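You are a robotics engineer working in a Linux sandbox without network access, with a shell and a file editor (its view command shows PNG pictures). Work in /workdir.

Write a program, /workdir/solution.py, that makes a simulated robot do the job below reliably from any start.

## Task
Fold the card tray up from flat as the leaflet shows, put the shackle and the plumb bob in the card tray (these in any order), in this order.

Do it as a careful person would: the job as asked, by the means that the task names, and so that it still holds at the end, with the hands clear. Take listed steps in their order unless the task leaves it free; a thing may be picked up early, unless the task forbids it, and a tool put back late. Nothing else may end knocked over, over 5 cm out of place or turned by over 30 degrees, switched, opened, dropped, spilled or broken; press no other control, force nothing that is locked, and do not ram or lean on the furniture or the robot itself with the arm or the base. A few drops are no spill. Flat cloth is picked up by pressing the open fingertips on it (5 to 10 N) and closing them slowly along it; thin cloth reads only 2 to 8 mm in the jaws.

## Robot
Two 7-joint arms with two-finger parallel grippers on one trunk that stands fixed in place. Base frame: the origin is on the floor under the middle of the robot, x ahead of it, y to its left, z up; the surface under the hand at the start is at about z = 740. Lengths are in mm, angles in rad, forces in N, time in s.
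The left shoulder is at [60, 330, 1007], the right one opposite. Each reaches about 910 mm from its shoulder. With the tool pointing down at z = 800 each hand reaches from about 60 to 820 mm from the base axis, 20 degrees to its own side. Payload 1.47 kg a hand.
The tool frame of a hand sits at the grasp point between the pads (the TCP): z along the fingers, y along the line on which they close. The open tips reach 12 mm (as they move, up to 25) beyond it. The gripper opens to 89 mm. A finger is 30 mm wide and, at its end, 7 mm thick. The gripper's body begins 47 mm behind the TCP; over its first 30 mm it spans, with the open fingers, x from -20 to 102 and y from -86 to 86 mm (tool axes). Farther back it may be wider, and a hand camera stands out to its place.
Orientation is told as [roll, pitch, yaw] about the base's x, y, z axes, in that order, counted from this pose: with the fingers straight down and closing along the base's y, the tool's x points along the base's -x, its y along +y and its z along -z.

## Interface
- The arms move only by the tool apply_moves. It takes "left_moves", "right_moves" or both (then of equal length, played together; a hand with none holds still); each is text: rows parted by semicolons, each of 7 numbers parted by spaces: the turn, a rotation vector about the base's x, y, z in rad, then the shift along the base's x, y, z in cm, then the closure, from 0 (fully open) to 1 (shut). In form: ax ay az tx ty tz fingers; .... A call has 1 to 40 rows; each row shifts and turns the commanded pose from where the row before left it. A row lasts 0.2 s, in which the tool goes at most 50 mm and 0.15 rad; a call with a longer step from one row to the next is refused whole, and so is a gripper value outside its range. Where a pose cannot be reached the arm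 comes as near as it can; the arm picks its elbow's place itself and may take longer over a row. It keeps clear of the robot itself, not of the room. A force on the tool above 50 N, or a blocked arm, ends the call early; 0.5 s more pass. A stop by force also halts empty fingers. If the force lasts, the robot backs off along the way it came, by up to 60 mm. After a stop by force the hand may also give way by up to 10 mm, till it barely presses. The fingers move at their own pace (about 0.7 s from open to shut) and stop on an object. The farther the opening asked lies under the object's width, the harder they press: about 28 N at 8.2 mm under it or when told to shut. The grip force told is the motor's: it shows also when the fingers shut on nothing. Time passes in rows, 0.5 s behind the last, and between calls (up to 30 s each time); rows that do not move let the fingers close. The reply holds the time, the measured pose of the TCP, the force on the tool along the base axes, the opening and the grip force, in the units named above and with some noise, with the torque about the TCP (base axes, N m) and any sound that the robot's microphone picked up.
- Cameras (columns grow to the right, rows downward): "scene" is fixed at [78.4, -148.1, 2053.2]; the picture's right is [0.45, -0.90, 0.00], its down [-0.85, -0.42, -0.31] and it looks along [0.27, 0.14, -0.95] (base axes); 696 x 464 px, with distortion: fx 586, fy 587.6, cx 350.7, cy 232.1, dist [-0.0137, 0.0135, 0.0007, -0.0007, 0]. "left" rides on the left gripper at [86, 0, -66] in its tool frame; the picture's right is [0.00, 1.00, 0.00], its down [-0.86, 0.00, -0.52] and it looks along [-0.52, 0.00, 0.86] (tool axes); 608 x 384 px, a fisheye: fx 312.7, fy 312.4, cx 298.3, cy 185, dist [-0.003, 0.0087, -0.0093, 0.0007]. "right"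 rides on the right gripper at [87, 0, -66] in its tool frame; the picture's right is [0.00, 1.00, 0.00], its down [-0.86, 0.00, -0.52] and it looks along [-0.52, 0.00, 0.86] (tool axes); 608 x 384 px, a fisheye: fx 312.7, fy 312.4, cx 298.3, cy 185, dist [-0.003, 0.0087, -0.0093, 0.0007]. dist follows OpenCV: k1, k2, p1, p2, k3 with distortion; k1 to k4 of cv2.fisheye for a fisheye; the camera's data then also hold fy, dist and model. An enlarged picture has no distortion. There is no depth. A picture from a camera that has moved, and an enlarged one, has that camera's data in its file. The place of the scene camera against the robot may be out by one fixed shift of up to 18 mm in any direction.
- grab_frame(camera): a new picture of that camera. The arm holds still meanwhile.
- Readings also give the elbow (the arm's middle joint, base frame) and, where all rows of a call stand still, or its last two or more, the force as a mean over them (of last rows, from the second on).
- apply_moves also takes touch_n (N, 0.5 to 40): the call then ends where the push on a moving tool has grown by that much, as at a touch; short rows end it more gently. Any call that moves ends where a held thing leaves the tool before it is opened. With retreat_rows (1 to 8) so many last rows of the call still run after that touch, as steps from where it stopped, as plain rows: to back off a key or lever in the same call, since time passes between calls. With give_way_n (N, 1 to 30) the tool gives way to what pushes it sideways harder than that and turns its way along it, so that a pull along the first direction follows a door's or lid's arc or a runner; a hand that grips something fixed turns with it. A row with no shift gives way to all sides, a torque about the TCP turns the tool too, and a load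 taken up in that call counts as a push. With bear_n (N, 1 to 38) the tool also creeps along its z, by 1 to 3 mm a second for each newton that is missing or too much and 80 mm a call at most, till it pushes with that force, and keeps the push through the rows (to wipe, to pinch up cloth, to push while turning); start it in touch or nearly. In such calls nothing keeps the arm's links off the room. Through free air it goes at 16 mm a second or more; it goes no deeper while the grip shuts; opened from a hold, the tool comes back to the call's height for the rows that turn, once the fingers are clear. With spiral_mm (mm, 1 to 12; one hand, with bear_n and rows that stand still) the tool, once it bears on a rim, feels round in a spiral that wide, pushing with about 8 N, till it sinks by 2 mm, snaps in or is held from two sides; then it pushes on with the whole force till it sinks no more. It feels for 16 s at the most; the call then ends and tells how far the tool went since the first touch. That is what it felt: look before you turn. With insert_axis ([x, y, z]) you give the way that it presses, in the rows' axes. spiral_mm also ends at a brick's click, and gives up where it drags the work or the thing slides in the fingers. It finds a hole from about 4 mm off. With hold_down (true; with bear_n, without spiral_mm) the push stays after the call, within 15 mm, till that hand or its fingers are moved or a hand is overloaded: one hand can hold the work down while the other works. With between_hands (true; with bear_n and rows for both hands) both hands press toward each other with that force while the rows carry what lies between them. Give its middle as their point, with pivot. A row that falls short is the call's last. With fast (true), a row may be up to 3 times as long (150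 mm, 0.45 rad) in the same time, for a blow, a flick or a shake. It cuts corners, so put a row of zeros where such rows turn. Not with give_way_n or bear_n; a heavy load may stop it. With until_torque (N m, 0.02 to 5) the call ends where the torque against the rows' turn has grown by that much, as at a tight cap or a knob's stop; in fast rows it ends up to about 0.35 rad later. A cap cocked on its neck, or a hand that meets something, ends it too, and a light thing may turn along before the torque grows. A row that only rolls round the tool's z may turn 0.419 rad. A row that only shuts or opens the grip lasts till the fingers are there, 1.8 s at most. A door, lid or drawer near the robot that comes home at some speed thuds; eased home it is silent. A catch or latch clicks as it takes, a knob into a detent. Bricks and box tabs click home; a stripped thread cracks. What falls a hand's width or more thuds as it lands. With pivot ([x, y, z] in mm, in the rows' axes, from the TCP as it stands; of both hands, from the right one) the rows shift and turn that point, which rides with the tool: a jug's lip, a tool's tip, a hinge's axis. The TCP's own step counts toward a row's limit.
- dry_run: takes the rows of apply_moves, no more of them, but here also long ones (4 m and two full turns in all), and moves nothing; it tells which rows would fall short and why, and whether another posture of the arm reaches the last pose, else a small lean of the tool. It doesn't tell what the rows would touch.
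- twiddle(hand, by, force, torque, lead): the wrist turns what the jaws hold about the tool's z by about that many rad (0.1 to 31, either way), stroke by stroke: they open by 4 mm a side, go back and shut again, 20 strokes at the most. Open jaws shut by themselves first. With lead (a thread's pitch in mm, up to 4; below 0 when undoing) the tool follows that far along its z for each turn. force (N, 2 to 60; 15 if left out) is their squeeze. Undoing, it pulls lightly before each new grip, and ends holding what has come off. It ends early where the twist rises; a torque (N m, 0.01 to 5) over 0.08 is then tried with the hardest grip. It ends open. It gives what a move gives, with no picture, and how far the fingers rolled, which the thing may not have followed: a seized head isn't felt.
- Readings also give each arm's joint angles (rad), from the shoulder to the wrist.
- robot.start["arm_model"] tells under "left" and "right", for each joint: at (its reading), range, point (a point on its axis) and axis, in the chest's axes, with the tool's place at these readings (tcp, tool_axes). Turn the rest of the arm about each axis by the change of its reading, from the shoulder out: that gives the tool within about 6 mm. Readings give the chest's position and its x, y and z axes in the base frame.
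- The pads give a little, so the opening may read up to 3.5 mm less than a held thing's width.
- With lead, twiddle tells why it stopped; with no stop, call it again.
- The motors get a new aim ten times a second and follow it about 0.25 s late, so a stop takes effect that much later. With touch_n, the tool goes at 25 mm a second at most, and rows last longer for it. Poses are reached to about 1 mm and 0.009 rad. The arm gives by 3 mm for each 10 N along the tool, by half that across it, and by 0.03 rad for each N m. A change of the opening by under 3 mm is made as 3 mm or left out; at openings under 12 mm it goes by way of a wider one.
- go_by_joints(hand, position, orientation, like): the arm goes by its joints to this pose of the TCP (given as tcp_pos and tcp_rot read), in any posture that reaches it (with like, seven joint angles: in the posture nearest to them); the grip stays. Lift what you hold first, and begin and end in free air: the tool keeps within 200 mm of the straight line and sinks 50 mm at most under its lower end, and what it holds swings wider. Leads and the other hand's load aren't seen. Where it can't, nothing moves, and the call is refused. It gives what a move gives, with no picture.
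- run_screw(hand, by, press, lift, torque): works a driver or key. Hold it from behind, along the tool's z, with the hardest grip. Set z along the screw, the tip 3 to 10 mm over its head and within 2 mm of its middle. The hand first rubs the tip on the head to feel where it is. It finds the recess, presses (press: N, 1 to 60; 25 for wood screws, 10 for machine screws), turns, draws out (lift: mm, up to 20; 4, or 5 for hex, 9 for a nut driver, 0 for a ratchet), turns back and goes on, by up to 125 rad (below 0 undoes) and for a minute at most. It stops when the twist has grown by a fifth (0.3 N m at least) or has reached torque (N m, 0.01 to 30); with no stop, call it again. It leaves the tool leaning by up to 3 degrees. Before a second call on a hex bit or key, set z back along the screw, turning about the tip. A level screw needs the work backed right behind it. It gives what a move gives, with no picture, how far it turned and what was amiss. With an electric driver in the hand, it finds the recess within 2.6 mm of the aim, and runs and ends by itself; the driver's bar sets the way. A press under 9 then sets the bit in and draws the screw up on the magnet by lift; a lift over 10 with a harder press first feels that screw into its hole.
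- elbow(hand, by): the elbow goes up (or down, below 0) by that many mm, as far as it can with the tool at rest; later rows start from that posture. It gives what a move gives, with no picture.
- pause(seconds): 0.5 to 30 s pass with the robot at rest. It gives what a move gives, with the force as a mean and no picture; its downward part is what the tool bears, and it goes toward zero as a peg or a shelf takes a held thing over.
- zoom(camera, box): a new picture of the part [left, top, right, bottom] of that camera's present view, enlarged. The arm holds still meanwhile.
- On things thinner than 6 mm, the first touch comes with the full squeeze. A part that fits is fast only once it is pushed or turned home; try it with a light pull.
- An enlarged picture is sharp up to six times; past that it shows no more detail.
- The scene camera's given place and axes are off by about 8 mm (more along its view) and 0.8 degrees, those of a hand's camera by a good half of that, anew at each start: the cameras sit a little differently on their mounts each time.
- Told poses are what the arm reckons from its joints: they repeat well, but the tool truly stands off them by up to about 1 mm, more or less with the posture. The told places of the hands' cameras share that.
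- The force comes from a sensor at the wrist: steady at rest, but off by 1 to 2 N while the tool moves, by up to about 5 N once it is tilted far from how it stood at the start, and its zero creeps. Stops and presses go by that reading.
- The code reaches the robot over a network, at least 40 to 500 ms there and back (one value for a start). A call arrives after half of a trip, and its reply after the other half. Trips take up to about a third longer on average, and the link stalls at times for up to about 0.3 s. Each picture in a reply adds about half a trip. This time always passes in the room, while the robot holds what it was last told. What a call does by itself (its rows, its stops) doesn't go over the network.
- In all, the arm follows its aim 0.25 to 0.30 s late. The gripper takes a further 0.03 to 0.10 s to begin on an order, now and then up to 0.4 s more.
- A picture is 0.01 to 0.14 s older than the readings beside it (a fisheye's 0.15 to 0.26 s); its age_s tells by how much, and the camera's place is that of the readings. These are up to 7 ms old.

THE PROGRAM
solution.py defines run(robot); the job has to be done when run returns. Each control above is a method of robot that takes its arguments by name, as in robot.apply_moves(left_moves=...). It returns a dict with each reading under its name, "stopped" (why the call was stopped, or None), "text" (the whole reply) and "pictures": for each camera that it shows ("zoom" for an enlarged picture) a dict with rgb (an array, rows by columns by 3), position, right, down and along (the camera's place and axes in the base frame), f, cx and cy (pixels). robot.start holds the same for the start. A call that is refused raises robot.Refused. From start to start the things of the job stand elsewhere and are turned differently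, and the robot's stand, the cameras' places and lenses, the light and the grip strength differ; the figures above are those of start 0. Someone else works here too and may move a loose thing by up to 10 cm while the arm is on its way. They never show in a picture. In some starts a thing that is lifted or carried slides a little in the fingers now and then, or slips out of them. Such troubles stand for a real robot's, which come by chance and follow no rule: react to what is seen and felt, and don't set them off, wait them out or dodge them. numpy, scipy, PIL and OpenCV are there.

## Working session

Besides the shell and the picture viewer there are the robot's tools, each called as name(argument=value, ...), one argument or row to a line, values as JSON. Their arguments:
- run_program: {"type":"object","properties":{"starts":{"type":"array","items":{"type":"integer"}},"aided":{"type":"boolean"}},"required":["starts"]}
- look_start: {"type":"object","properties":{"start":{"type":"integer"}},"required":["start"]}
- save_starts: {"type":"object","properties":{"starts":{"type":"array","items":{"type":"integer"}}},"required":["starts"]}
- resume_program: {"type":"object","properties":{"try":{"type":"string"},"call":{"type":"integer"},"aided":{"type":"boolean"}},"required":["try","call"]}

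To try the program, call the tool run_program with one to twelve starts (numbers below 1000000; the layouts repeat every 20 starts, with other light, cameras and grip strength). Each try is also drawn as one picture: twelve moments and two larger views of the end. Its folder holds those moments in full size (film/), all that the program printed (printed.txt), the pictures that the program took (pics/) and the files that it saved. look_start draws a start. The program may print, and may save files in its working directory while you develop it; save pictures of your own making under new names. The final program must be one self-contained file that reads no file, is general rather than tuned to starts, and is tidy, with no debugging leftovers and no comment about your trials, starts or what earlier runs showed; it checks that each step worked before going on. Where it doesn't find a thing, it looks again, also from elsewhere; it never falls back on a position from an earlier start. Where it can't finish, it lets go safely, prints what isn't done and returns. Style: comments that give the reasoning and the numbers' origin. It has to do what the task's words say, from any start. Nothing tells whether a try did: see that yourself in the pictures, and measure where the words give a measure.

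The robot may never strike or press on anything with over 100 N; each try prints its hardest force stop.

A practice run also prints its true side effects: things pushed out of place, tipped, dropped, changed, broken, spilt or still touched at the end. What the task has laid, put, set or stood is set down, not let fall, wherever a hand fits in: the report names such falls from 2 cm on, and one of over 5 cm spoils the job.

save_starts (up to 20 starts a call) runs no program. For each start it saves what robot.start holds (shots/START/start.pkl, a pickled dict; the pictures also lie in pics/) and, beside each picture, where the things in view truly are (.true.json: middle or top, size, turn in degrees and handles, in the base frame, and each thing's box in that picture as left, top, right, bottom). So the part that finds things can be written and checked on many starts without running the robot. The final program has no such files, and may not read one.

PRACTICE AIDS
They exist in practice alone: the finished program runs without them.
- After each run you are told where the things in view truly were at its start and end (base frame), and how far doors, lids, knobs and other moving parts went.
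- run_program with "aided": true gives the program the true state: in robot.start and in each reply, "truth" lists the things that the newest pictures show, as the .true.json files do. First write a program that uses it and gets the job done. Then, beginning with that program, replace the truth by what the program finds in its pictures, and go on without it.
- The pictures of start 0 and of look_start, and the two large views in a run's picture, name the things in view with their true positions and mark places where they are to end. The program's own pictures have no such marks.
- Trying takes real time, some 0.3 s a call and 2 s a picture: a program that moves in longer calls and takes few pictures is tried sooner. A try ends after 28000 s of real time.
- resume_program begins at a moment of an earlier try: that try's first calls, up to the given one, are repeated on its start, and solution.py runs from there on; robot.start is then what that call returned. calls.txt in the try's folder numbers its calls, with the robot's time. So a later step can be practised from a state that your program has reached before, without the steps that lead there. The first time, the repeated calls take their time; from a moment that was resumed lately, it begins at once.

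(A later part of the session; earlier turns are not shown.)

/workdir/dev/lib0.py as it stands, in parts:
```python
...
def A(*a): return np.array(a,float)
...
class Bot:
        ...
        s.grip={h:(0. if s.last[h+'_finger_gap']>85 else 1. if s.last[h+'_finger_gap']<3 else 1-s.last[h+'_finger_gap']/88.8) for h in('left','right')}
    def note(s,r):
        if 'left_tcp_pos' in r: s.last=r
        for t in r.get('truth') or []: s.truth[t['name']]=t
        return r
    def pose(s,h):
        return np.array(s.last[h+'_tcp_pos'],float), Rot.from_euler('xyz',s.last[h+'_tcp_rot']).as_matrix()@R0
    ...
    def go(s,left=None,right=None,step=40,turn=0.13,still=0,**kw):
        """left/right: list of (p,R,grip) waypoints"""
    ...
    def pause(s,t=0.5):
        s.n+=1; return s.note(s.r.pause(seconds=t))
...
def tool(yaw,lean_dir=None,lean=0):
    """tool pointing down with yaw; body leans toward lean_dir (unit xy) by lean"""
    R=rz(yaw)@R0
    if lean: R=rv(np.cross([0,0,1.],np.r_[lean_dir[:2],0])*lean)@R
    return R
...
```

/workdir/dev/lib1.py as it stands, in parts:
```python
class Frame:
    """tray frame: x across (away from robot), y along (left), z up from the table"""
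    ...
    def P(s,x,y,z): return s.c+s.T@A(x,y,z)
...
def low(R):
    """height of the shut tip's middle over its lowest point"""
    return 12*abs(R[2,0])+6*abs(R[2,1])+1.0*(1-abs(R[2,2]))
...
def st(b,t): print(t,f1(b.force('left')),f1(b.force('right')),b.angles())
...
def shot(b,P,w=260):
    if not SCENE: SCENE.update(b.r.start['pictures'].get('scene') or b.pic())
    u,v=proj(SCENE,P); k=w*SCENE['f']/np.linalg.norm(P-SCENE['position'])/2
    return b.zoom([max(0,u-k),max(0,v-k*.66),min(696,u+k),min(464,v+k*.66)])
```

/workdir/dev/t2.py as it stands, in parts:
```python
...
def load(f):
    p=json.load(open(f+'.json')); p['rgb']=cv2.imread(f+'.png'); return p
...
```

View /workdir/v/b.png

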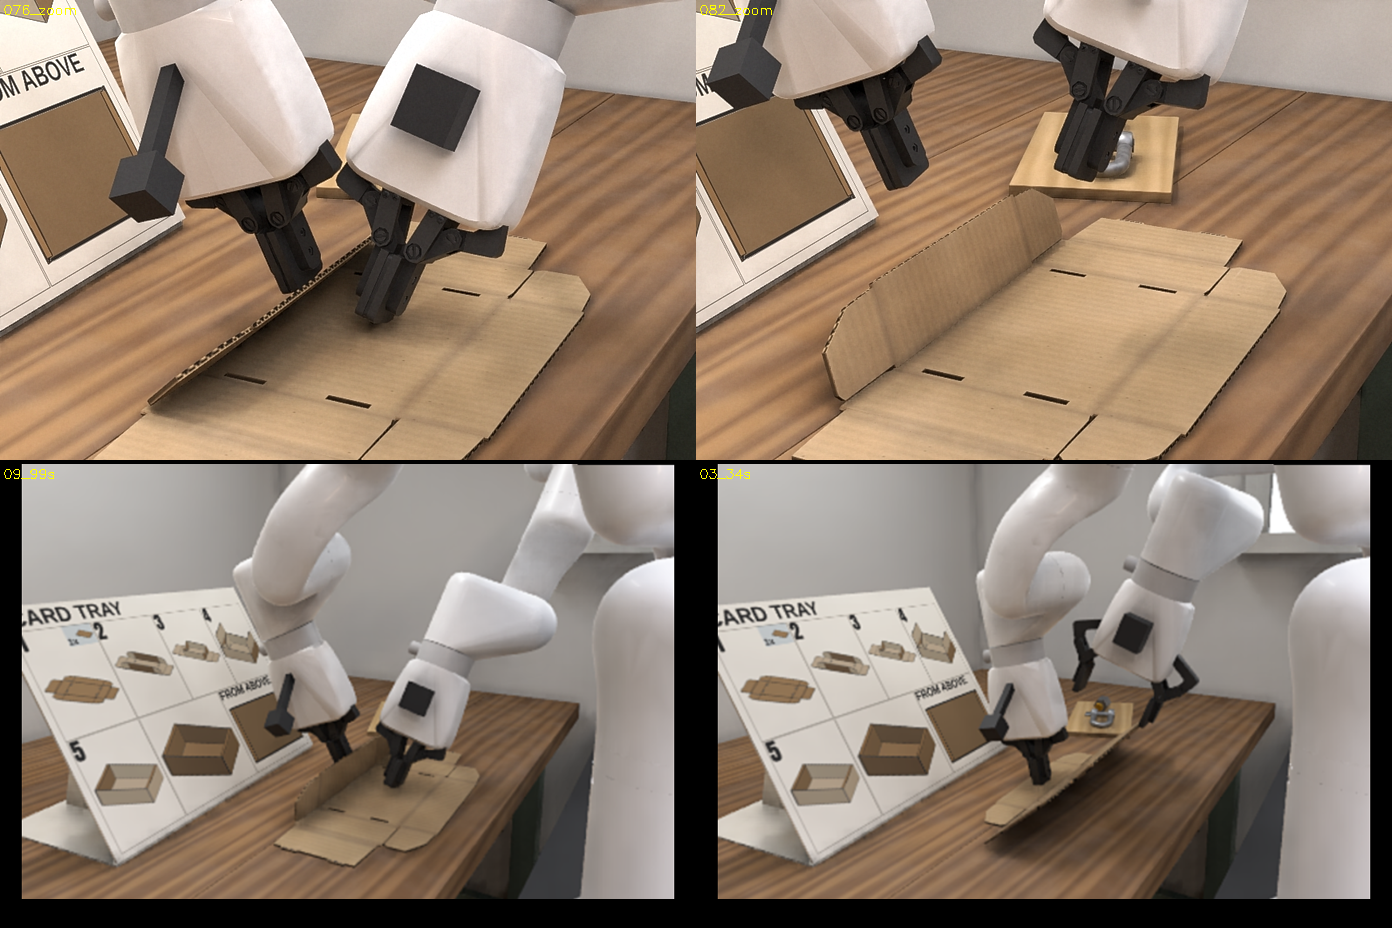

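```bash
cd /workdir; cat > dev/lib2.py <<'E'
def reach(gap): return np.sqrt(55**2-(gap/2-9)**2)-29.5
def clos(gap): return float(np.clip(1-gap/88.8,0,1))
def put(p,R,gap=0,toward=None,lat=0):
    """pose with the fingertips' middle (or the pad edge of the finger that lies `toward`, lat mm behind the pad) at p"""
    y=0 if toward is None else np.sign(R[:,1]@toward)*(gap/2+lat)
    return (np.array(p,float)-R@A(0,y,reach(gap)),R,clos(gap))
def sync(b,*hs):
    for h in hs or('left','right'): b.cmd[h]=b.pose(h)
def hold(b,h,f=25):
    r=b.go(**{h:(None,None,None)},still=2,bear_n=f,hold_down=True,insert_axis=[0,0,-1]); return r
def lift(b,h,dz=80):
    p,R=b.cmd[h]; b.go(**{h:[(p+A(0,0,8),R,None),(p+A(0,0,16),R,None),(p+A(0,0,dz),R,None)]},still=1); sync(b,h)
Y={'left':270,'right':-270}; Q={'left':1,'right':-1}
E
cat > dev/e5.py <<'E'
def tilt(b,H,M,s,first,top=62):
    """H holds the wall on side s, M lifts the edge opposite"""
    F=Frame(b); out=F.T@A(-s,0,0); G=44
    Rh=F.R(Y[H],s*15); R=lambda l:F.R(Y[M],-s*l)
    W=lambda x,z,l:put(F.P(s*x,0,z),R(l),G,out)
    b.go(**{H:put(F.P(s*80,0,70),Rh),M:W(-112,70,8 if first else 20)},still=1); sync(b)
    b.go(**{H:put(F.P(s*80,0,5+low(Rh)),Rh),M:W(-112,8,8 if first else 20)},still=1)
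    hold(b,H); st(b,'hold')
    if first:
        b.go(**{M:W(-112,-5,8)},step=3,touch_n=3)
        z0=(b.cmd[M][0]-W(-112,0,8)[0])[2]-0.3; print('z0',z0)
        b.go(**{M:W(-112,z0,8)})
        way=lambda th,dr:W(56.5-(160.5-dr)*np.cos(th*D),z0+(160.5-dr)*np.sin(th*D),8+th*0.3)
        S=((0,5),(3,6),(8,9),(15,11),(25,11),(35,11),(45,10),(55,10),(top,10))
    else:
        def way(th,dr):
            a=(th+8)*D; r=156-dr; l=20*D
            return W(56.5-r*np.cos(a)+15*np.sin(l),1.5+r*np.sin(a)-15*np.cos(l),20)
        S=((0,3),(5,4),(15,5),(25,5),(35,5),(45,5),(55,5),(top,5))
    for th,dr in S:
        b.go(**{M:way(th,dr)},step=12)
        if th in (15,35,55,top): st(b,'tilt %d'%th)
    shot(b,F.P(0,0,50),500)
    b.go(**{M:[way(50,8),way(35,6),way(20,4),way(10,0),way(8,-12)]},step=15); st(b,'back')
    lift(b,M,60); lift(b,H); st(b,'free')
def fold(b,H,M,s,top,lh,lm):
    """M folds the long wall on side s"""
    F=Frame(b); inw=F.T@A(-s,0,0)
    Rh=F.R(Y[H],-s*lh,Q[H]*15); 
    W=lambda x,z,l:put(F.P(s*x,0,z),F.R(Y[M],s*l,Q[M]*10),0,inw,7)
    b.go(**{H:put(F.P(-s*12,Q[H]*5,80),Rh),M:W(112,80,lm[0])},still=2); sync(b)
    b.go(**{H:put(F.P(-s*12,Q[H]*5,5+low(Rh)),Rh),M:W(112,12,lm[0])})
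    hold(b,H); st(b,'hold')
    b.go(**{M:W(98,12,lm[0])},step=8)
    for a in (40,55,70,85,100,115,130,145,155,top):
        k=np.clip((a-70)/60,0,1); l=lm[0]+(lm[1]-lm[0])*k
        if a<=85: x,z=54+48*np.cos(a*D),48*np.sin(a*D)-12
        else: x,z=56.5+38*np.cos(a*D)+1.5*np.sin(a*D),1.5+38*np.sin(a*D)-1.5*np.cos(a*D)
        if a>150: z+=14*np.sin(l*D)*np.clip((a-150)/30,0,1)*0
        b.go(**{M:W(x,z,l)},step=8)
        if a in(40,85,130,155,top): st(b,'fold %d'%a)
    shot(b,F.P(0,0,50),400)
    b.go(**{M:[W(35,36,l),W(60,45,l),W(80,50,lm[0]),W(85,90,lm[0])]},step=15); st(b,'rel')
    lift(b,H)
def run(robot):
    b=Bot(robot); b.both=False
    Rl=tool(0)
    b.go(left=put(A(434,123,770),Rl),still=3)
    b.go(left=put(A(434,123,745),Rl),still=1)
    b.go(left=put(A(355,160,745),Rl),step=6,bear_n=10); st(b,'drag'); lift(b,'left',100)
    b.go(left=[(A(450,230,900),tool(a*D),1) for a in(90,180,270)],right=[(A(300,0,900),tool(-a*D),0) for a in(90,180,270)])
    tilt(b,'right','left',-1,True)
    tilt(b,'left','right',1,False)
    fold(b,'right','left',1,165,25,(23,25))
    fold(b,'left','right',-1,165,8,(25,42))
    b.pause(2); st(b,'end'); shot(b,Frame(b).P(0,0,50),400)
E
./mk dev/lib0.py dev/lib1.py dev/lib2.py dev/e5.py
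```

```text
(no output)
```

run_program(
  starts=[4],
  aided=true,
)

```text
start 4: the program ran to its end; ended at 119 s after 74 calls; force stops 0; side effects: card tray back is still touched; picture: runs/017_start4/film.png
truly, at the start (base frame, mm): card tray middle [434.0, 123.0, 741.0], turned 94.0 degrees; shackle middle [490.0, -125.0, 759.0], turned 21.0 degrees; card tray inside top [430.0, 123.0, 743.0], turned 94.0 degrees; plumb bob middle [529.0, -227.0, 761.0], turned 101.0 degrees; goods board middle [509.0, -175.0, 744.0], turned 21.0 degrees; card tray left inner wall middle [446.0, -43.0, 741.0], turned to -0.0 degrees (shut 90.0, open 0.0); card tray right outer wall middle [426.0, 236.0, 741.0], turned to 0.0 degrees (shut 90.0, open 0.0); card tray right wall top middle [424.0, 263.0, 741.0], turned to -0.0 degrees (shut 90.0, open 0.0); card tray right back ear middle [347.0, 227.0, 741.0], turned to -0.0 degrees (shut 90.0, open 0.0); card tray right inner wall middle [422.0, 290.0, 741.0], turned to -0.0 degrees (shut 90.0, open 0.0); card tray left wall top middle [444.0, -16.0, 741.0], turned to -0.0 degrees (shut 90.0, open 0.0); card tray right front ear middle [505.0, 238.0, 741.0], turned to -0.0 degrees (shut 90.0, open 0.0); card tray back wall middle [354.0, 118.0, 741.0], turned to -0.0 degrees (shut 90.0, open 0.0); leaflet middle [653.0, 266.0, 873.0], turned -85.0 degrees; card tray front wall middle [514.0, 129.0, 741.0], turned to -0.0 degrees (shut 90.0, open 0.0); card tray left outer wall middle [442.0, 11.0, 741.0], turned to 0.0 degrees (shut 90.0, open 0.0)
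truly, at the end (base frame, mm): card tray middle [382.0, 152.0, 741.0], turned 95.0 degrees; shackle middle [490.0, -125.0, 759.0], turned 21.0 degrees; card tray inside top [378.0, 152.0, 743.0], turned 95.0 degrees; plumb bob middle [529.0, -227.0, 761.0], turned 101.0 degrees; card tray back wall middle [323.0, 147.0, 766.0], turned to 84.1 degrees (shut 90.0, open 0.0); card tray front wall middle [442.0, 157.0, 765.0], turned to 80.5 degrees (shut 90.0, open 0.0); card tray left back ear middle [323.0, 39.0, 763.0], turned to -22.9 degrees (shut 90.0, open 0.0); card tray right back ear middle [305.0, 254.0, 763.0], turned to -22.9 degrees (shut 90.0, open 0.0); card tray right front ear middle [439.0, 266.0, 763.0], turned to -16.0 degrees (shut 90.0, open 0.0); card tray right outer wall middle [372.0, 264.0, 742.0], turned to 0.0 degrees (shut 90.0, open 0.0); card tray left outer wall middle [391.0, 40.0, 742.0], turned to 0.0 degrees (shut 90.0, open 0.0); card tray left front ear middle [458.0, 50.0, 763.0], turned to -16.0 degrees (shut 90.0, open 0.0); card tray right wall top middle [370.0, 292.0, 742.0], turned to -0.0 degrees (shut 90.0, open 0.0); card tray left wall top middle [393.0, 13.0, 742.0], turned to -0.0 degrees (shut 90.0, open 0.0); card tray right inner wall middle [368.0, 318.0, 742.0], turned to -0.0 degrees (shut 90.0, open 0.0); card tray left inner wall middle [396.0, -14.0, 742.0], turned to -0.0 degrees (shut 90.0, open 0.0)
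truly, parts that move: card tray left inner wall turns from 90 (shut) to 0 (open) degrees: -0 at the start, -0 to -0 on the way, -0 at the end; card tray right outer wall turns from 90 (shut) to 0 (open) degrees: 0 at the start, 0 to 3.8 on the way, 0 at the end; card tray right wall top turns from 90 (shut) to 0 (open) degrees: -0 at the start, -0 to -0 on the way, -0 at the end; card tray right back ear turns from 90 (shut) to 0 (open) degrees: -0 at the start, -30.4 to 0.1 on the way, -22.9 at the end; card tray right inner wall turns from 90 (shut) to 0 (open) degrees: -0 at the start, -0 to -0 on the way, -0 at the end; card tray left wall top turns from 90 (shut) to 0 (open) degrees: -0 at the start, -0 to -0 on the way, -0 at the end; card tray right front ear turns from 90 (shut) to 0 (open) degrees: -0 at the start, -29.8 to 0.1 on the way, -16 at the end; card tray back wall turns from 90 (shut) to 0 (open) degrees: -0 at the start, -0 to 148 on the way, 84.1 at the end
R:0,0;3,0,0
tilt 55 (10.6,2.2,11.8) (-5.8,-8.6,25.3) @350,153,785 94/50 F11 B50 L:0,0;3,0,0 R:0,0;4,0,0
tilt 62 (1.9,-0.8,1.1) (-6.4,-8.9,26.2) @342,152,793 94/61 F7 B59 L:0,-1;3,0,0 R:0,-1;4,0,0
back (0.1,-0.1,1.1) (-4.5,-7.6,24.1) @370,154,754 94/13 F1 B13 L:0,0;3,0,0 R:0,0;3,0,0
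free (0.2,-0.2,0.4) (-0.3,0.1,-0.3) @370,150,741 94/0 F1 B21 L:0,0;1,0,0 R:0,0;1,0,0
hold (-5.7,2.3,16.4) (-0.3,0.1,0.1) @371,150,742 94/0 F0 B21 L:0,0;1,0,0 R:0,0;1,0,0
tilt 15 (-6.0,2.6,25.2) (-2.4,0.0,-1.2) @374,150,753 94/11 F11 B39 L:0,0;1,0,0 R:0,0;1,0,0
tilt 35 (-6.0,2.9,25.2) (-2.8,-1.0,-0.6) @381,150,770 94/30 F30 B42 L:0,0;1,0,0 R:0,0;1,0,0
tilt 55 (-5.0,2.5,24.7) (-3.1,0.1,1.5) @394,151,786 94/51 F50 B45 L:0,0;1,0,0 R:0,0;1,0,0
tilt 62 (-4.9,2.7,24.4) (-3.5,-0.8,2.6) @396,151,787 94/53 F53 B45 L:0,0;1,0,0 R:0,0;1,0,0
back (-4.7,2.5,24.0) (-0.1,0.0,-0.2) @375,150,754 94/13 F13 B25 L:0,0;2,0,0 R:0,0;2,0,0
free (0.3,-0.3,0.8) (-0.5,0.2,0.1) @370,150,741 94/0 F19 B25 L:0,0;1,0,0 R:0,0;1,0,0
hold (0.2,-0.5,0.9) (-3.2,-5.2,13.7) @371,152,741 94/0 F19 B25 L:0,0;1,0,0 R:0,0;1,0,0
fold 40 (8.4,0.0,3.5) (-5.0,-8.4,25.8) @371,152,741 94/0 F33 B25 L:0,0;1,0,0 R:0,0;1,0,0
fold 85 (6.3,0.5,8.8) (-5.0,-8.3,25.7) @371,152,741 94/0 F82 B25 L:0,0;1,0,0 R:0,0;1,0,0
fold 130 (2.7,0.1,4.5) (-4.7,-8.0,25.5) @371,152,741 94/0 F126 B25 L:0,0;1,0,0 R:0,0;1,0,0
fold 155 (3.6,1.6,16.0) (-4.6,-7.8,25.2) @371,152,741 94/0 F142 B25 L:-13,0;0,0,0 R:-13,0;0,0,0
fold 165 (3.2,1.9,23.8) (-4.4,-7.7,25.1) @371,152,741 94/0 F146 B25 L:-26,0;0,0,0 R:-26,0;0,0,0
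rel (0.3,-0.6,0.4) (-4.8,-8.2,25.4) @371,152,741 94/0 F81 B25 L:-16,0;0,0,0 R:-16,0;0,0,0
   stopped: stopped in row 5 (right hand): the arm was blocked; the commanded pose is now the measured one
hold (-6.0,1.7,18.2) (0.1,0.0,-0.1) @370,151,741 94/0 F81 B25 L:-16,0;0,0,0 R:-16,0;0,0,0
fold 40 (-5.0,2.5,24.7) (-4.1,-1.5,0.4) @373,151,741 94/0 F81 B30 L:-16,0;0,0,0 R:-16,0;0,0,0
fold 85 (-2.5,3.1,25.2) (-8.3,-4.8,11.3) @375,152,741 94/0 F81 B75 L:-16,0;0,0,0 R:-16,0;0,0,0
fold 130 (-2.7,3.1,25.8) (-4.0,-0.1,3.2) @375,152,741 94/0 F81 B119 L:-16,0;0,0,0 R:-16,0;0,0,0
fold 155 (-2.4,3.0,25.2) (-8.9,-4.7,15.1) @375,152,741 94/0 F81 B141 L:-16,-12;0,0,0 R:-16,-12;0,0,0
fold 165 (-1.9,3.0,24.7) (-12.3,-6.9,24.1) @375,152,741 94/0 F81 B147 L:-16,-26;0,0,0 R:-16,-26;0,0,0
rel (-3.0,2.7,25.8) (-0.5,0.3,-0.2) @375,152,741 94/0 F81 B95 L:-16,-23;0,0,0 R:-16,-23;0,0,0
end (0.1,-0.4,0.1) (-0.1,0.2,-0.6) @382,152,741 95/0 F80 B84 L:-16,-23;0,0,0 R:-16,-23;0,0,0
```

```bash
cd /workdir; head -12 runs/017_start4/printed.txt; ls runs/017_start4/pics/*zoom.png; ./mont b 3 0.75 runs/017_start4/pics/*zoom.png runs/017_start4/film/11*.png
```

```text
drag (3.6,-1.6,9.1) (0.4,-0.1,0.0) @372,151,741 94/0 F0 B0 L:0,0;0,0,0 R:0,0;0,0,0
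hold (-0.1,-0.3,0.6) (-2.2,-4.8,12.9) @372,153,742 94/0 F0 B0 L:0,0;0,0,0 R:0,0;0,0,0
z0 -0.07036749905516898
tilt 15 (15.2,2.8,3.0) (-4.4,-7.9,24.9) @370,154,754 94/13 F9 B13 L:0,0;2,0,0 R:0,0;2,0,0
tilt 35 (12.2,2.7,7.1) (-4.8,-8.0,24.8) @363,154,771 94/31 F11 B31 L:0,0;3,0,0 R:0,0;3,0,0
tilt 55 (10.6,2.2,11.8) (-5.8,-8.6,25.3) @350,153,785 94/50 F11 B50 L:0,0;3,0,0 R:0,0;4,0,0
tilt 62 (1.9,-0.8,1.1) (-6.4,-8.9,26.2) @342,152,793 94/61 F7 B59 L:0,-1;3,0,0 R:0,-1;4,0,0
back (0.1,-0.1,1.1) (-4.5,-7.6,24.1) @370,154,754 94/13 F1 B13 L:0,0;3,0,0 R:0,0;3,0,0
free (0.2,-0.2,0.4) (-0.3,0.1,-0.3) @370,150,741 94/0 F1 B21 L:0,0;1,0,0 R:0,0;1,0,0
hold (-5.7,2.3,16.4) (-0.3,0.1,0.1) @371,150,742 94/0 F0 B21 L:0,0;1,0,0 R:0,0;1,0,0
tilt 15 (-6.0,2.6,25.2) (-2.4,0.0,-1.2) @374,150,753 94/11 F11 B39 L:0,0;1,0,0 R:0,0;1,0,0
tilt 35 (-6.0,2.9,25.2) (-2.8,-1.0,-0.6) @381,150,770 94/30 F30 B42 L:0,0;1,0,0 R:0,0;1,0,0
runs/017_start4/pics/025_zoom.png
runs/017_start4/pics/044_zoom.png
runs/017_start4/pics/066_zoom.png
runs/017_start4/pics/087_zoom.png
runs/017_start4/pics/092_zoom.png
```

View /workdir/v/b.png

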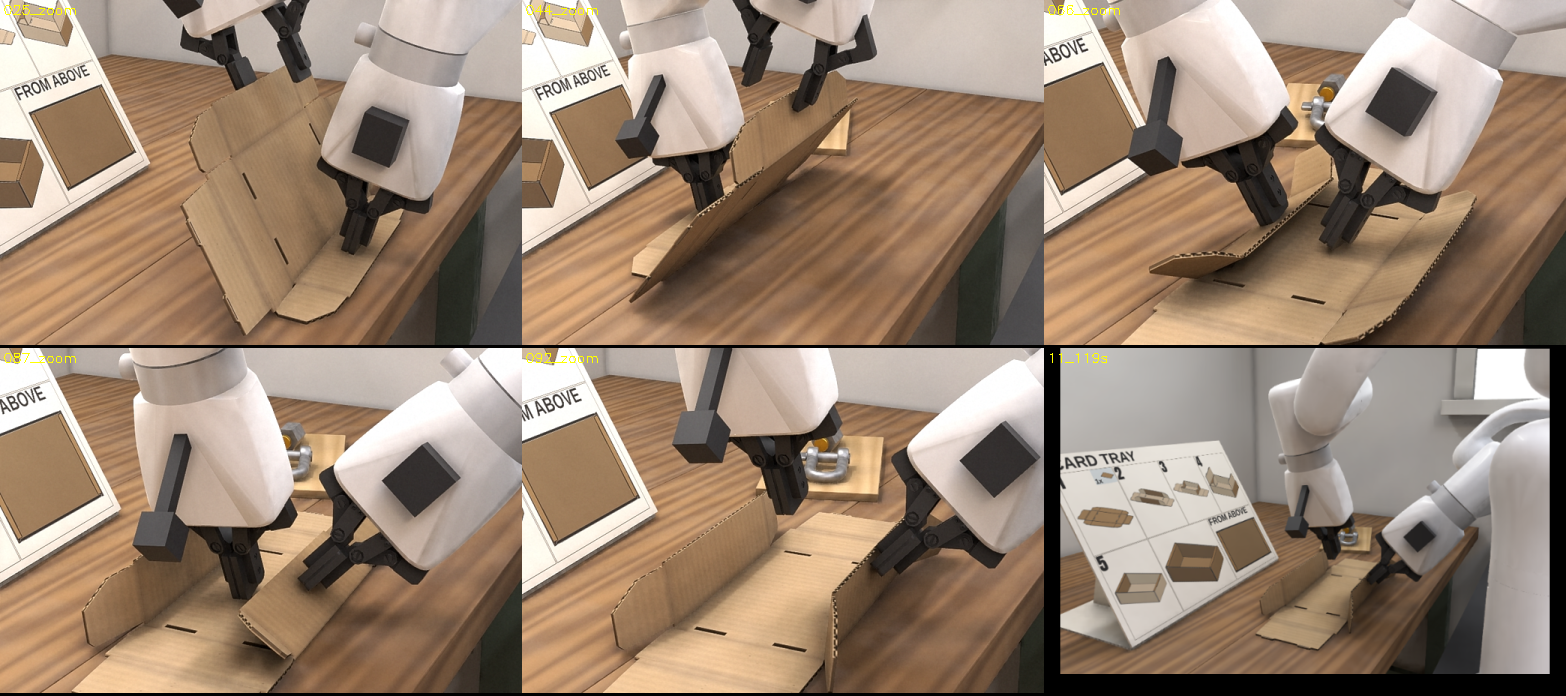

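```bash
cd /workdir; python3 - <<'E'
import re
s=open('dev/lib0.py').read()
s=s.replace("""    def note(s,r):
""","""    def note(s,r):
        open('log.txt','a').write('=== %d\\n'%s.n+r.get('text','')+'\\n')
""")
open('dev/lib0.py','w').write(s)
import pickle
d=pickle.load(open('shots/4/start.pkl','rb'))
print(d['arm_model']['right'])
print(d['text'][:1500])
E
sed -n 52,74p runs/017_start4/calls.txt | tr '\n' ';'; ./mont b 2 1 runs/017_start4/film/0[89]*.png runs/017_start4/film/1[01]*.png
```

```text
{'at': [0.64874, -0.207, -0.41225, 2.1951, -0.09041, 1.13778, -2.85972], 'range': [[-3.05433, 3.05433], [-2.02458, 2.05949], [-3.05433, 3.05433], [-0.05236, 3.15905], [-3.05433, 3.05433], [-1.65806, 3.10669], [-3.05433, 3.05433]], 'point': [[60.0, -330.0, 0.0], [60.0, -330.0, 0.0], [12.0, -366.4, 286.7], [62.2, -354.7, 296.6], [393.9, -265.7, 223.1], [393.9, -265.7, 223.1], [466.9, -244.5, 126.1]], 'axis': [[0.0, 0.0, 1.0], [-0.6042, 0.7968, 0.0], [-0.1637, -0.1242, 0.9787], [-0.2411, 0.967, 0.0823], [0.8719, 0.2531, -0.4193], [-0.2786, 0.9604, 0.0003], [0.0003, 0.0004, -1.0]], 'slides': [False, False, False, False, False, False, False], 'tcp': [467.0, -244.5, -23.7], 'tool_axes': [[-1.0, -0.0005, -0.0003], [-0.0005, 1.0, 0.0004], [0.0003, 0.0004, -1.0]]}
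t: 0.0
left_tcp_pos: [405.2, 224.5, 1063.0]
left_tcp_rot: [0.0, -0.002, 0.002]
left_force: [0.0, 0.0, 0.0]
left_ft_torque: [0.0, 0.0, 0.0]
left_finger_gap: 88.8
left_grip_force: 0.0
left_joint angles: [0.815, -0.447, -0.412, 2.155, -0.178, 1.401, -2.672]
left_elbow: [18.0, 404.9, 1292.0]
right_tcp_pos: [467.1, -244.3, 983.3]
right_tcp_rot: [0.0, 0.0, 0.002]
right_force: [0.0, 0.0, 0.0]
right_ft_torque: [0.0, 0.0, 0.0]
right_finger_gap: 88.8
right_grip_force: 0.1
right_joint angles: [0.649, -0.208, -0.412, 2.196, -0.091, 1.138, -2.859]
right_elbow: [62.0, -355.1, 1303.9]
chest position: [0.1, 0.0, 1006.8]
chest axes: [[1.0, 0.0004, 0.0], [-0.0004, 1.0, 0.0], [0.0, 0.0, 1.0]]
52 87.7 s apply_moves;53 88.0 s zoom;54 90.8 s apply_moves;55 92.7 s apply_moves;56 94.3 s apply_moves;57 95.7 s apply_moves;58 97.2 s apply_moves;59 98.5 s apply_moves;60 99.7 s apply_moves;61 101.0 s apply_moves;62 102.2 s apply_moves;63 103.5 s apply_moves;64 104.6 s apply_moves;65 105.9 s apply_moves;66 107.5 s apply_moves;67 108.7 s apply_moves;68 109.8 s apply_moves;69 110.8 s apply_moves;70 111.1 s zoom;71 113.5 s apply_moves;72 115.4 s apply_moves;73 118.2 s pause;74 118.5 s zoom;
```

View /workdir/v/b.png

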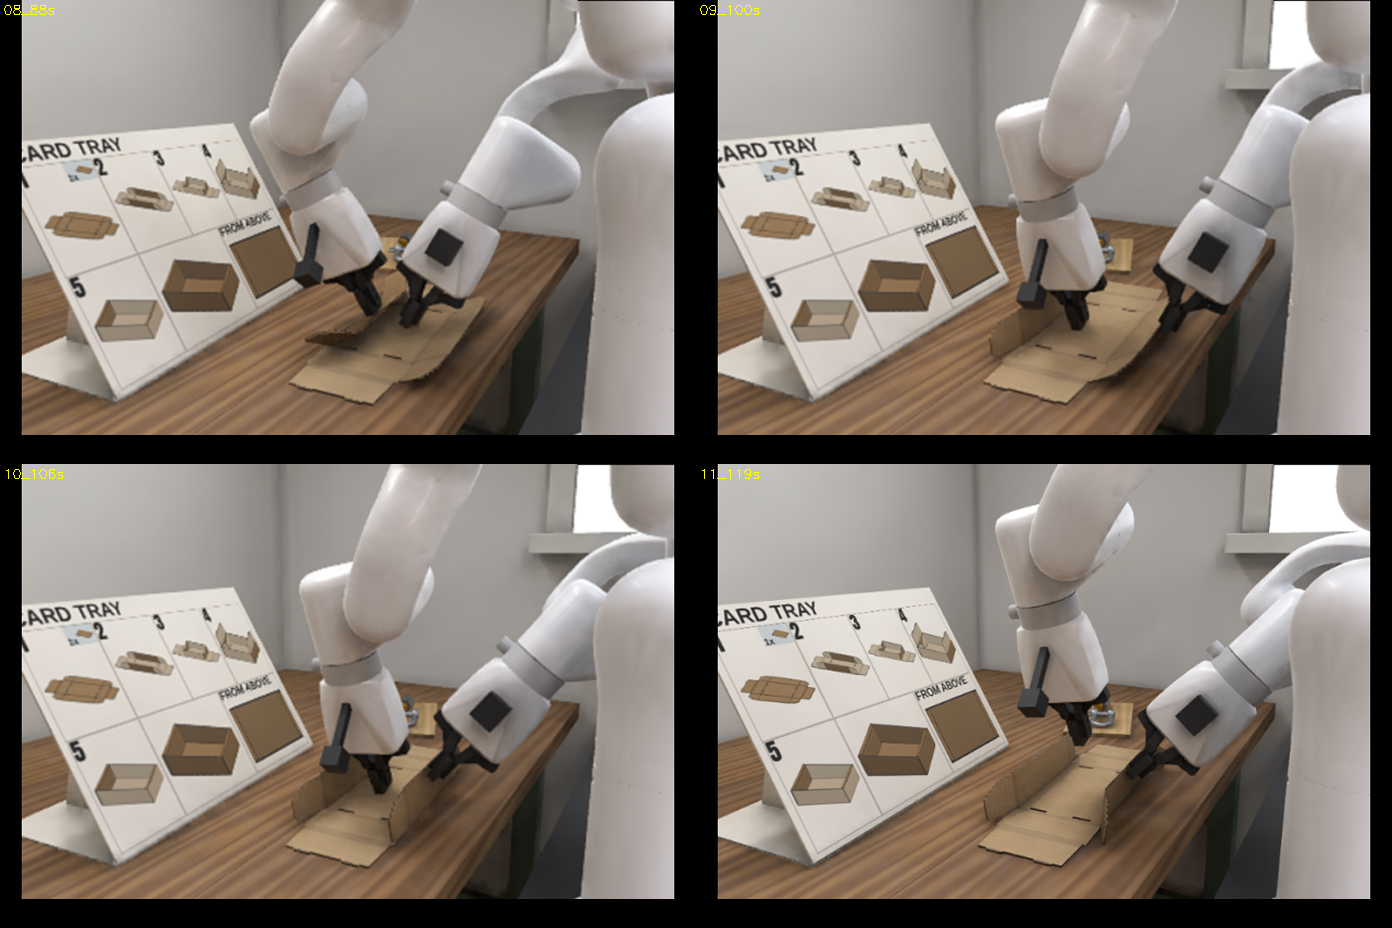

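```bash
cd /workdir; sed -i 's/^def run(robot)/def run0(robot)/' dev/e5.py; cat > dev/r.py <<'E'
def run(robot):
    b=Bot(robot); b.both=False
    fold(b,'left','right',-1,165,8,(25,42))
E
./mk dev/lib0.py dev/lib1.py dev/lib2.py dev/e5.py dev/r.py
```

```text
(no output)
```

resume_program(
  try="017_start4",
  call=55,
  aided=true,
)

```text
start 4: the program ran to its end; ended at 116 s after 18 calls; force stops 0; side effects: card tray back is still touched; picture: runs/018_start4/film.png
truly, at the start (base frame, mm): card tray middle [434.0, 123.0, 741.0], turned 94.0 degrees; shackle middle [490.0, -125.0, 759.0], turned 21.0 degrees; card tray inside top [430.0, 123.0, 743.0], turned 94.0 degrees; plumb bob middle [529.0, -227.0, 761.0], turned 101.0 degrees; goods board middle [509.0, -175.0, 744.0], turned 21.0 degrees; card tray left inner wall middle [446.0, -43.0, 741.0], turned to -0.0 degrees (shut 90.0, open 0.0); card tray right outer wall middle [426.0, 236.0, 741.0], turned to 0.0 degrees (shut 90.0, open 0.0); card tray right wall top middle [424.0, 263.0, 741.0], turned to -0.0 degrees (shut 90.0, open 0.0); card tray right back ear middle [347.0, 227.0, 741.0], turned to -0.0 degrees (shut 90.0, open 0.0); card tray right inner wall middle [422.0, 290.0, 741.0], turned to -0.0 degrees (shut 90.0, open 0.0); card tray left wall top middle [444.0, -16.0, 741.0], turned to -0.0 degrees (shut 90.0, open 0.0); card tray right front ear middle [505.0, 238.0, 741.0], turned to -0.0 degrees (shut 90.0, open 0.0); card tray back wall middle [354.0, 118.0, 741.0], turned to -0.0 degrees (shut 90.0, open 0.0); leaflet middle [653.0, 266.0, 873.0], turned -85.0 degrees; card tray front wall middle [514.0, 129.0, 741.0], turned to -0.0 degrees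 (shut 90.0, open 0.0); card tray left outer wall middle [442.0, 11.0, 741.0], turned to 0.0 degrees (shut 90.0, open 0.0)
truly, at the end (base frame, mm): card tray middle [382.0, 152.0, 741.0], turned 95.0 degrees; shackle middle [490.0, -125.0, 759.0], turned 21.0 degrees; card tray inside top [378.0, 152.0, 743.0], turned 95.0 degrees; plumb bob middle [529.0, -227.0, 761.0], turned 101.0 degrees; card tray back wall middle [323.0, 147.0, 766.0], turned to 84.8 degrees (shut 90.0, open 0.0); card tray front wall middle [442.0, 157.0, 765.0], turned to 80.5 degrees (shut 90.0, open 0.0); card tray left back ear middle [324.0, 39.0, 763.0], turned to -20.7 degrees (shut 90.0, open 0.0); card tray right back ear middle [306.0, 254.0, 763.0], turned to -20.7 degrees (shut 90.0, open 0.0); card tray right front ear middle [440.0, 266.0, 763.0], turned to -16.1 degrees (shut 90.0, open 0.0); card tray right outer wall middle [373.0, 264.0, 742.0], turned to 0.1 degrees (shut 90.0, open 0.0); card tray left outer wall middle [391.0, 40.0, 742.0], turned to 0.0 degrees (shut 90.0, open 0.0); card tray left front ear middle [458.0, 49.0, 763.0], turned to -16.0 degrees (shut 90.0, open 0.0); card tray right wall top middle [370.0, 291.0, 742.0], turned to -0.0 degrees (shut 90.0, open 0.0); card tray left wall top middle [393.0, 13.0, 742.0], turned to -0.0 degrees (shut 90.0, open 0.0); card tray right inner wall middle [368.0, 318.0, 742.0], turned to -0.0 degrees (shut 90.0, open 0.0); card tray left inner wall middle [396.0, -14.0, 742.0], turned to -0.0 degrees (shut 90.0, open 0.0)
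truly, parts that move: card tray left inner wall turns from 90 (shut) to 0 (open) degrees: -0 at the start, -0 to -0 on the way, -0 at the end; card tray right outer wall turns from 90 (shut) to 0 (open) degrees: 0 at the start, 0 to 3.8 on the way, 0.1 at the end; card tray right wall top turns from 90 (shut) to 0 (open) degrees: -0 at the start, -0 to -0 on the way, -0 at the end; card tray right back ear turns from 90 (shut) to 0 (open) degrees: -0 at the start, -32.7 to 0.1 on the way, -20.7 at the end; card tray right inner wall turns from 90 (shut) to 0 (open) degrees: -0 at the start, -0 to -0 on the way, -0 at the end; card tray left wall top turns from 90 (shut) to 0 (open) degrees: -0 at the start, -0 to -0 on the way, -0 at the end; card tray right front ear turns from 90 (shut) to 0 (open) degrees: -0 at the start, -29.8 to 0.1 on the way, -16.1 at the end; card tray back wall turns from 90 (shut) to 0 (open) degrees: -0 at the start, -0 to 148.3 on the way, 84.8 at the end
   stopped: stopped in row 5 (right hand): the arm was blocked (upper arm on something outside); the commanded pose is now the measured one
hold (-6.1,1.7,17.8) (0.2,0.3,-0.0) @371,151,741 94/0 F81 B25 L:-16,0;0,0,0 R:-16,0;0,0,0
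fold 40 (-5.3,2.3,24.4) (-3.1,-0.9,0.0) @373,151,741 94/0 F81 B30 L:-16,0;0,0,0 R:-16,0;0,0,0
fold 85 (-2.8,3.2,25.5) (-8.3,-4.3,9.9) @376,151,741 94/0 F80 B73 L:-16,0;0,0,0 R:-16,0;0,0,0
fold 130 (-3.0,2.9,26.0) (-3.3,0.5,3.5) @376,151,741 94/0 F80 B117 L:-16,0;0,0,0 R:-16,0;0,0,0
fold 155 (-2.2,2.9,25.0) (-7.9,-3.4,14.9) @376,151,741 94/0 F80 B140 L:-16,-9;0,0,0 R:-16,-9;0,0,0
fold 165 (-2.1,2.9,24.5) (-11.5,-6.5,23.5) @376,151,741 94/0 F80 B146 L:-16,-24;0,0,0 R:-16,-24;0,0,0
rel (-2.6,2.8,25.0) (-0.7,0.1,0.1) @376,151,741 94/0 F80 B93 L:-16,-21;0,0,0 R:-16,-21;0,0,0
```

```bash
cd /workdir; ls runs/018_start4; grep -E "^===|right_joint|right_elbow|right_tcp_pos|short|stopped|block" runs/018_start4/log.txt | paste -sd' ' | sed 's/=== /\n/g' | cut -c1-330; grep -A22 "=== 16" runs/018_start4/log.txt | cut -c1-300 | head -8
```

```text
calls.txt
film
film.png
log.txt
pics
printed.txt
solution.py

0 right_tcp_pos: [347.5, 137.5, 834.0] right_joint angles: [1.805, 0.372, -0.745, 2.325, -0.052, 0.098, 2.71] right_elbow: [62.1, -183.0, 1266.1] 
0 right_tcp_pos: [257.6, 139.0, 838.9] right_joint angles: [2.41, 0.431, -1.138, 2.391, 0.119, 0.244, 2.758] right_elbow: [-13.9, -199.1, 1264.0] stopped in row 5 (right hand): the arm was blocked (upper arm on something outside); the commanded pose is now the measured one 
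1 right_tcp_pos: [241.9, 137.0, 770.9] right_joint angles: [2.241, 0.586, -0.878, 2.388, 0.284, 0.108, 2.73] right_elbow: [-26.1, -156.3, 1232.0] 
2 right_tcp_pos: [241.6, 136.9, 771.2] right_joint angles: [2.241, 0.585, -0.878, 2.389, 0.284, 0.108, 2.73] right_elbow: [-25.9, -156.0, 1233.2] 
3 right_tcp_pos: [254.0, 138.3, 771.2] right_joint angles: [2.187, 0.585, -0.855, 2.372, 0.281, 0.105, 2.702] right_elbow: [-17.9, -152.0, 1231.9] 
4 right_tcp_pos: [261.6, 138.7, 777.9] right_joint angles: [2.18, 0.571, -0.869, 2.367, 0.274, 0.115, 2.684] right_elbow: [-14.0, -154.2, 1235.1] 
5 right_tcp_pos: [268.9, 139.9, 786.6] right_joint angles: [2.175, 0.553, -0.887, 2.356, 0.265, 0.14, 2.669] right_elbow: [-10.0, -157.1, 1238.9] 
6 right_tcp_pos: [279.5, 141.0, 793.6] right_joint angles: [2.152, 0.541, -0.892, 2.344, 0.258, 0.152, 2.648] right_elbow: [-4.2, -157.9, 1241.0] 
7 right_tcp_pos: [290.1, 142.3, 797.8] right_joint angles: [2.211, 0.6, -0.953, 2.347, 0.255, 0.112, 2.679] right_elbow: [-20.3, -151.0, 1232.0] 
8 right_tcp_pos: [297.5, 142.9, 798.0] right_joint angles: [2.269, 0.682, -1.0, 2.349, 0.264, 0.08, 2.717] right_elbow: [-39.0, -143.0, 1217.2] 
9 right_tcp_pos: [305.5, 143.8, 792.8] right_joint angles: [2.307, 0.789, -1.014, 2.34, 0.379, 0.04, 2.672] right_elbow: [-59.9, -131.9, 1194.0] 
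10 right_tcp_pos: [313.8, 144.4, 787.4] right_joint angles: [2.314, 0.864, -1.033, 2.344, 0.225, -0.01, 2.861] right_elbow: [-69.8, -123.0, 1177.1] 
11 right_tcp_pos: [321.4, 145.1, 782.1] right_joint angles: [2.278, 0.876, -1.012, 2.332, 0.225, -0.03, 2.855] right_elbow: [-64.0, -116.1, 1173.0] 
12 right_tcp_pos: [323.4, 145.2, 780.2] right_joint angles: [2.279, 0.901, -0.995, 2.316, 0.374, -0.024, 2.738] right_elbow: [-68.0, -113.1, 1166.0] 
13 right_tcp_pos: [325.2, 145.4, 777.8] right_joint angles: [2.271, 0.911, -0.99, 2.309, 0.377, -0.024, 2.74] right_elbow: [-66.9, -111.1, 1164.0] 
15 
16 
16 right_tcp_pos: [300.2, 141.4, 794.6] right_joint angles: [2.37, 0.826, -1.087, 2.375, 0.033, 0.016, 3.032] right_elbow: [-74.0, -134.9, 1187.9] right hand out of reach, approached as far as the arm can: row 4 (row 4: the arm would meet the robot's body; short by 12.0 mm and 0.0 rad) 
17 right_tcp_pos: [300.3, 141.7, 794.2] right_joint angles: [2.368, 0.826, -1.087, 2.375, 0.033, 0.016, 3.03] right_elbow: [-74.0, -134.9, 1187.9]
=== 16
2.26 times; it has an f, cx and cy of its own
=== 16
t: 114.0
left_tcp_pos: [390.4, 162.9, 769.6]
left_tcp_rot: [-0.134, -0.256, -1.485]
left_force: [-2.6, 2.8, 25.0]
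left_still pressing with: 25
```

```bash
cd /workdir; python3 - <<'E'
import pickle,json,numpy as np
for s in range(20):
    d=pickle.load(open(f'shots/{s}/start.pkl','rb')); p=d['pictures']['scene']
    T={}
    for c in('scene','left','right'):
        for t in json.load(open(f'shots/{s}/pics/000_{c}.true.json')): T[t['name']]=t
    g=lambda n:(T[n]['centre'][:2],T[n]['yaw']) if n in T else None
    print(s,np.round(p['position']),'tray',g('card tray'),'leaf',g('leaflet'),'board',g('goods board'))
E
./mont b 5 0.5 $(for s in $(seq 0 19); do echo shots/$s/pics/000_scene.png; done)
```

```text
Traceback (most recent call last):
  File "<stdin>", line 6, in <module>
TypeError: string indices must be integers, not 'str'
```

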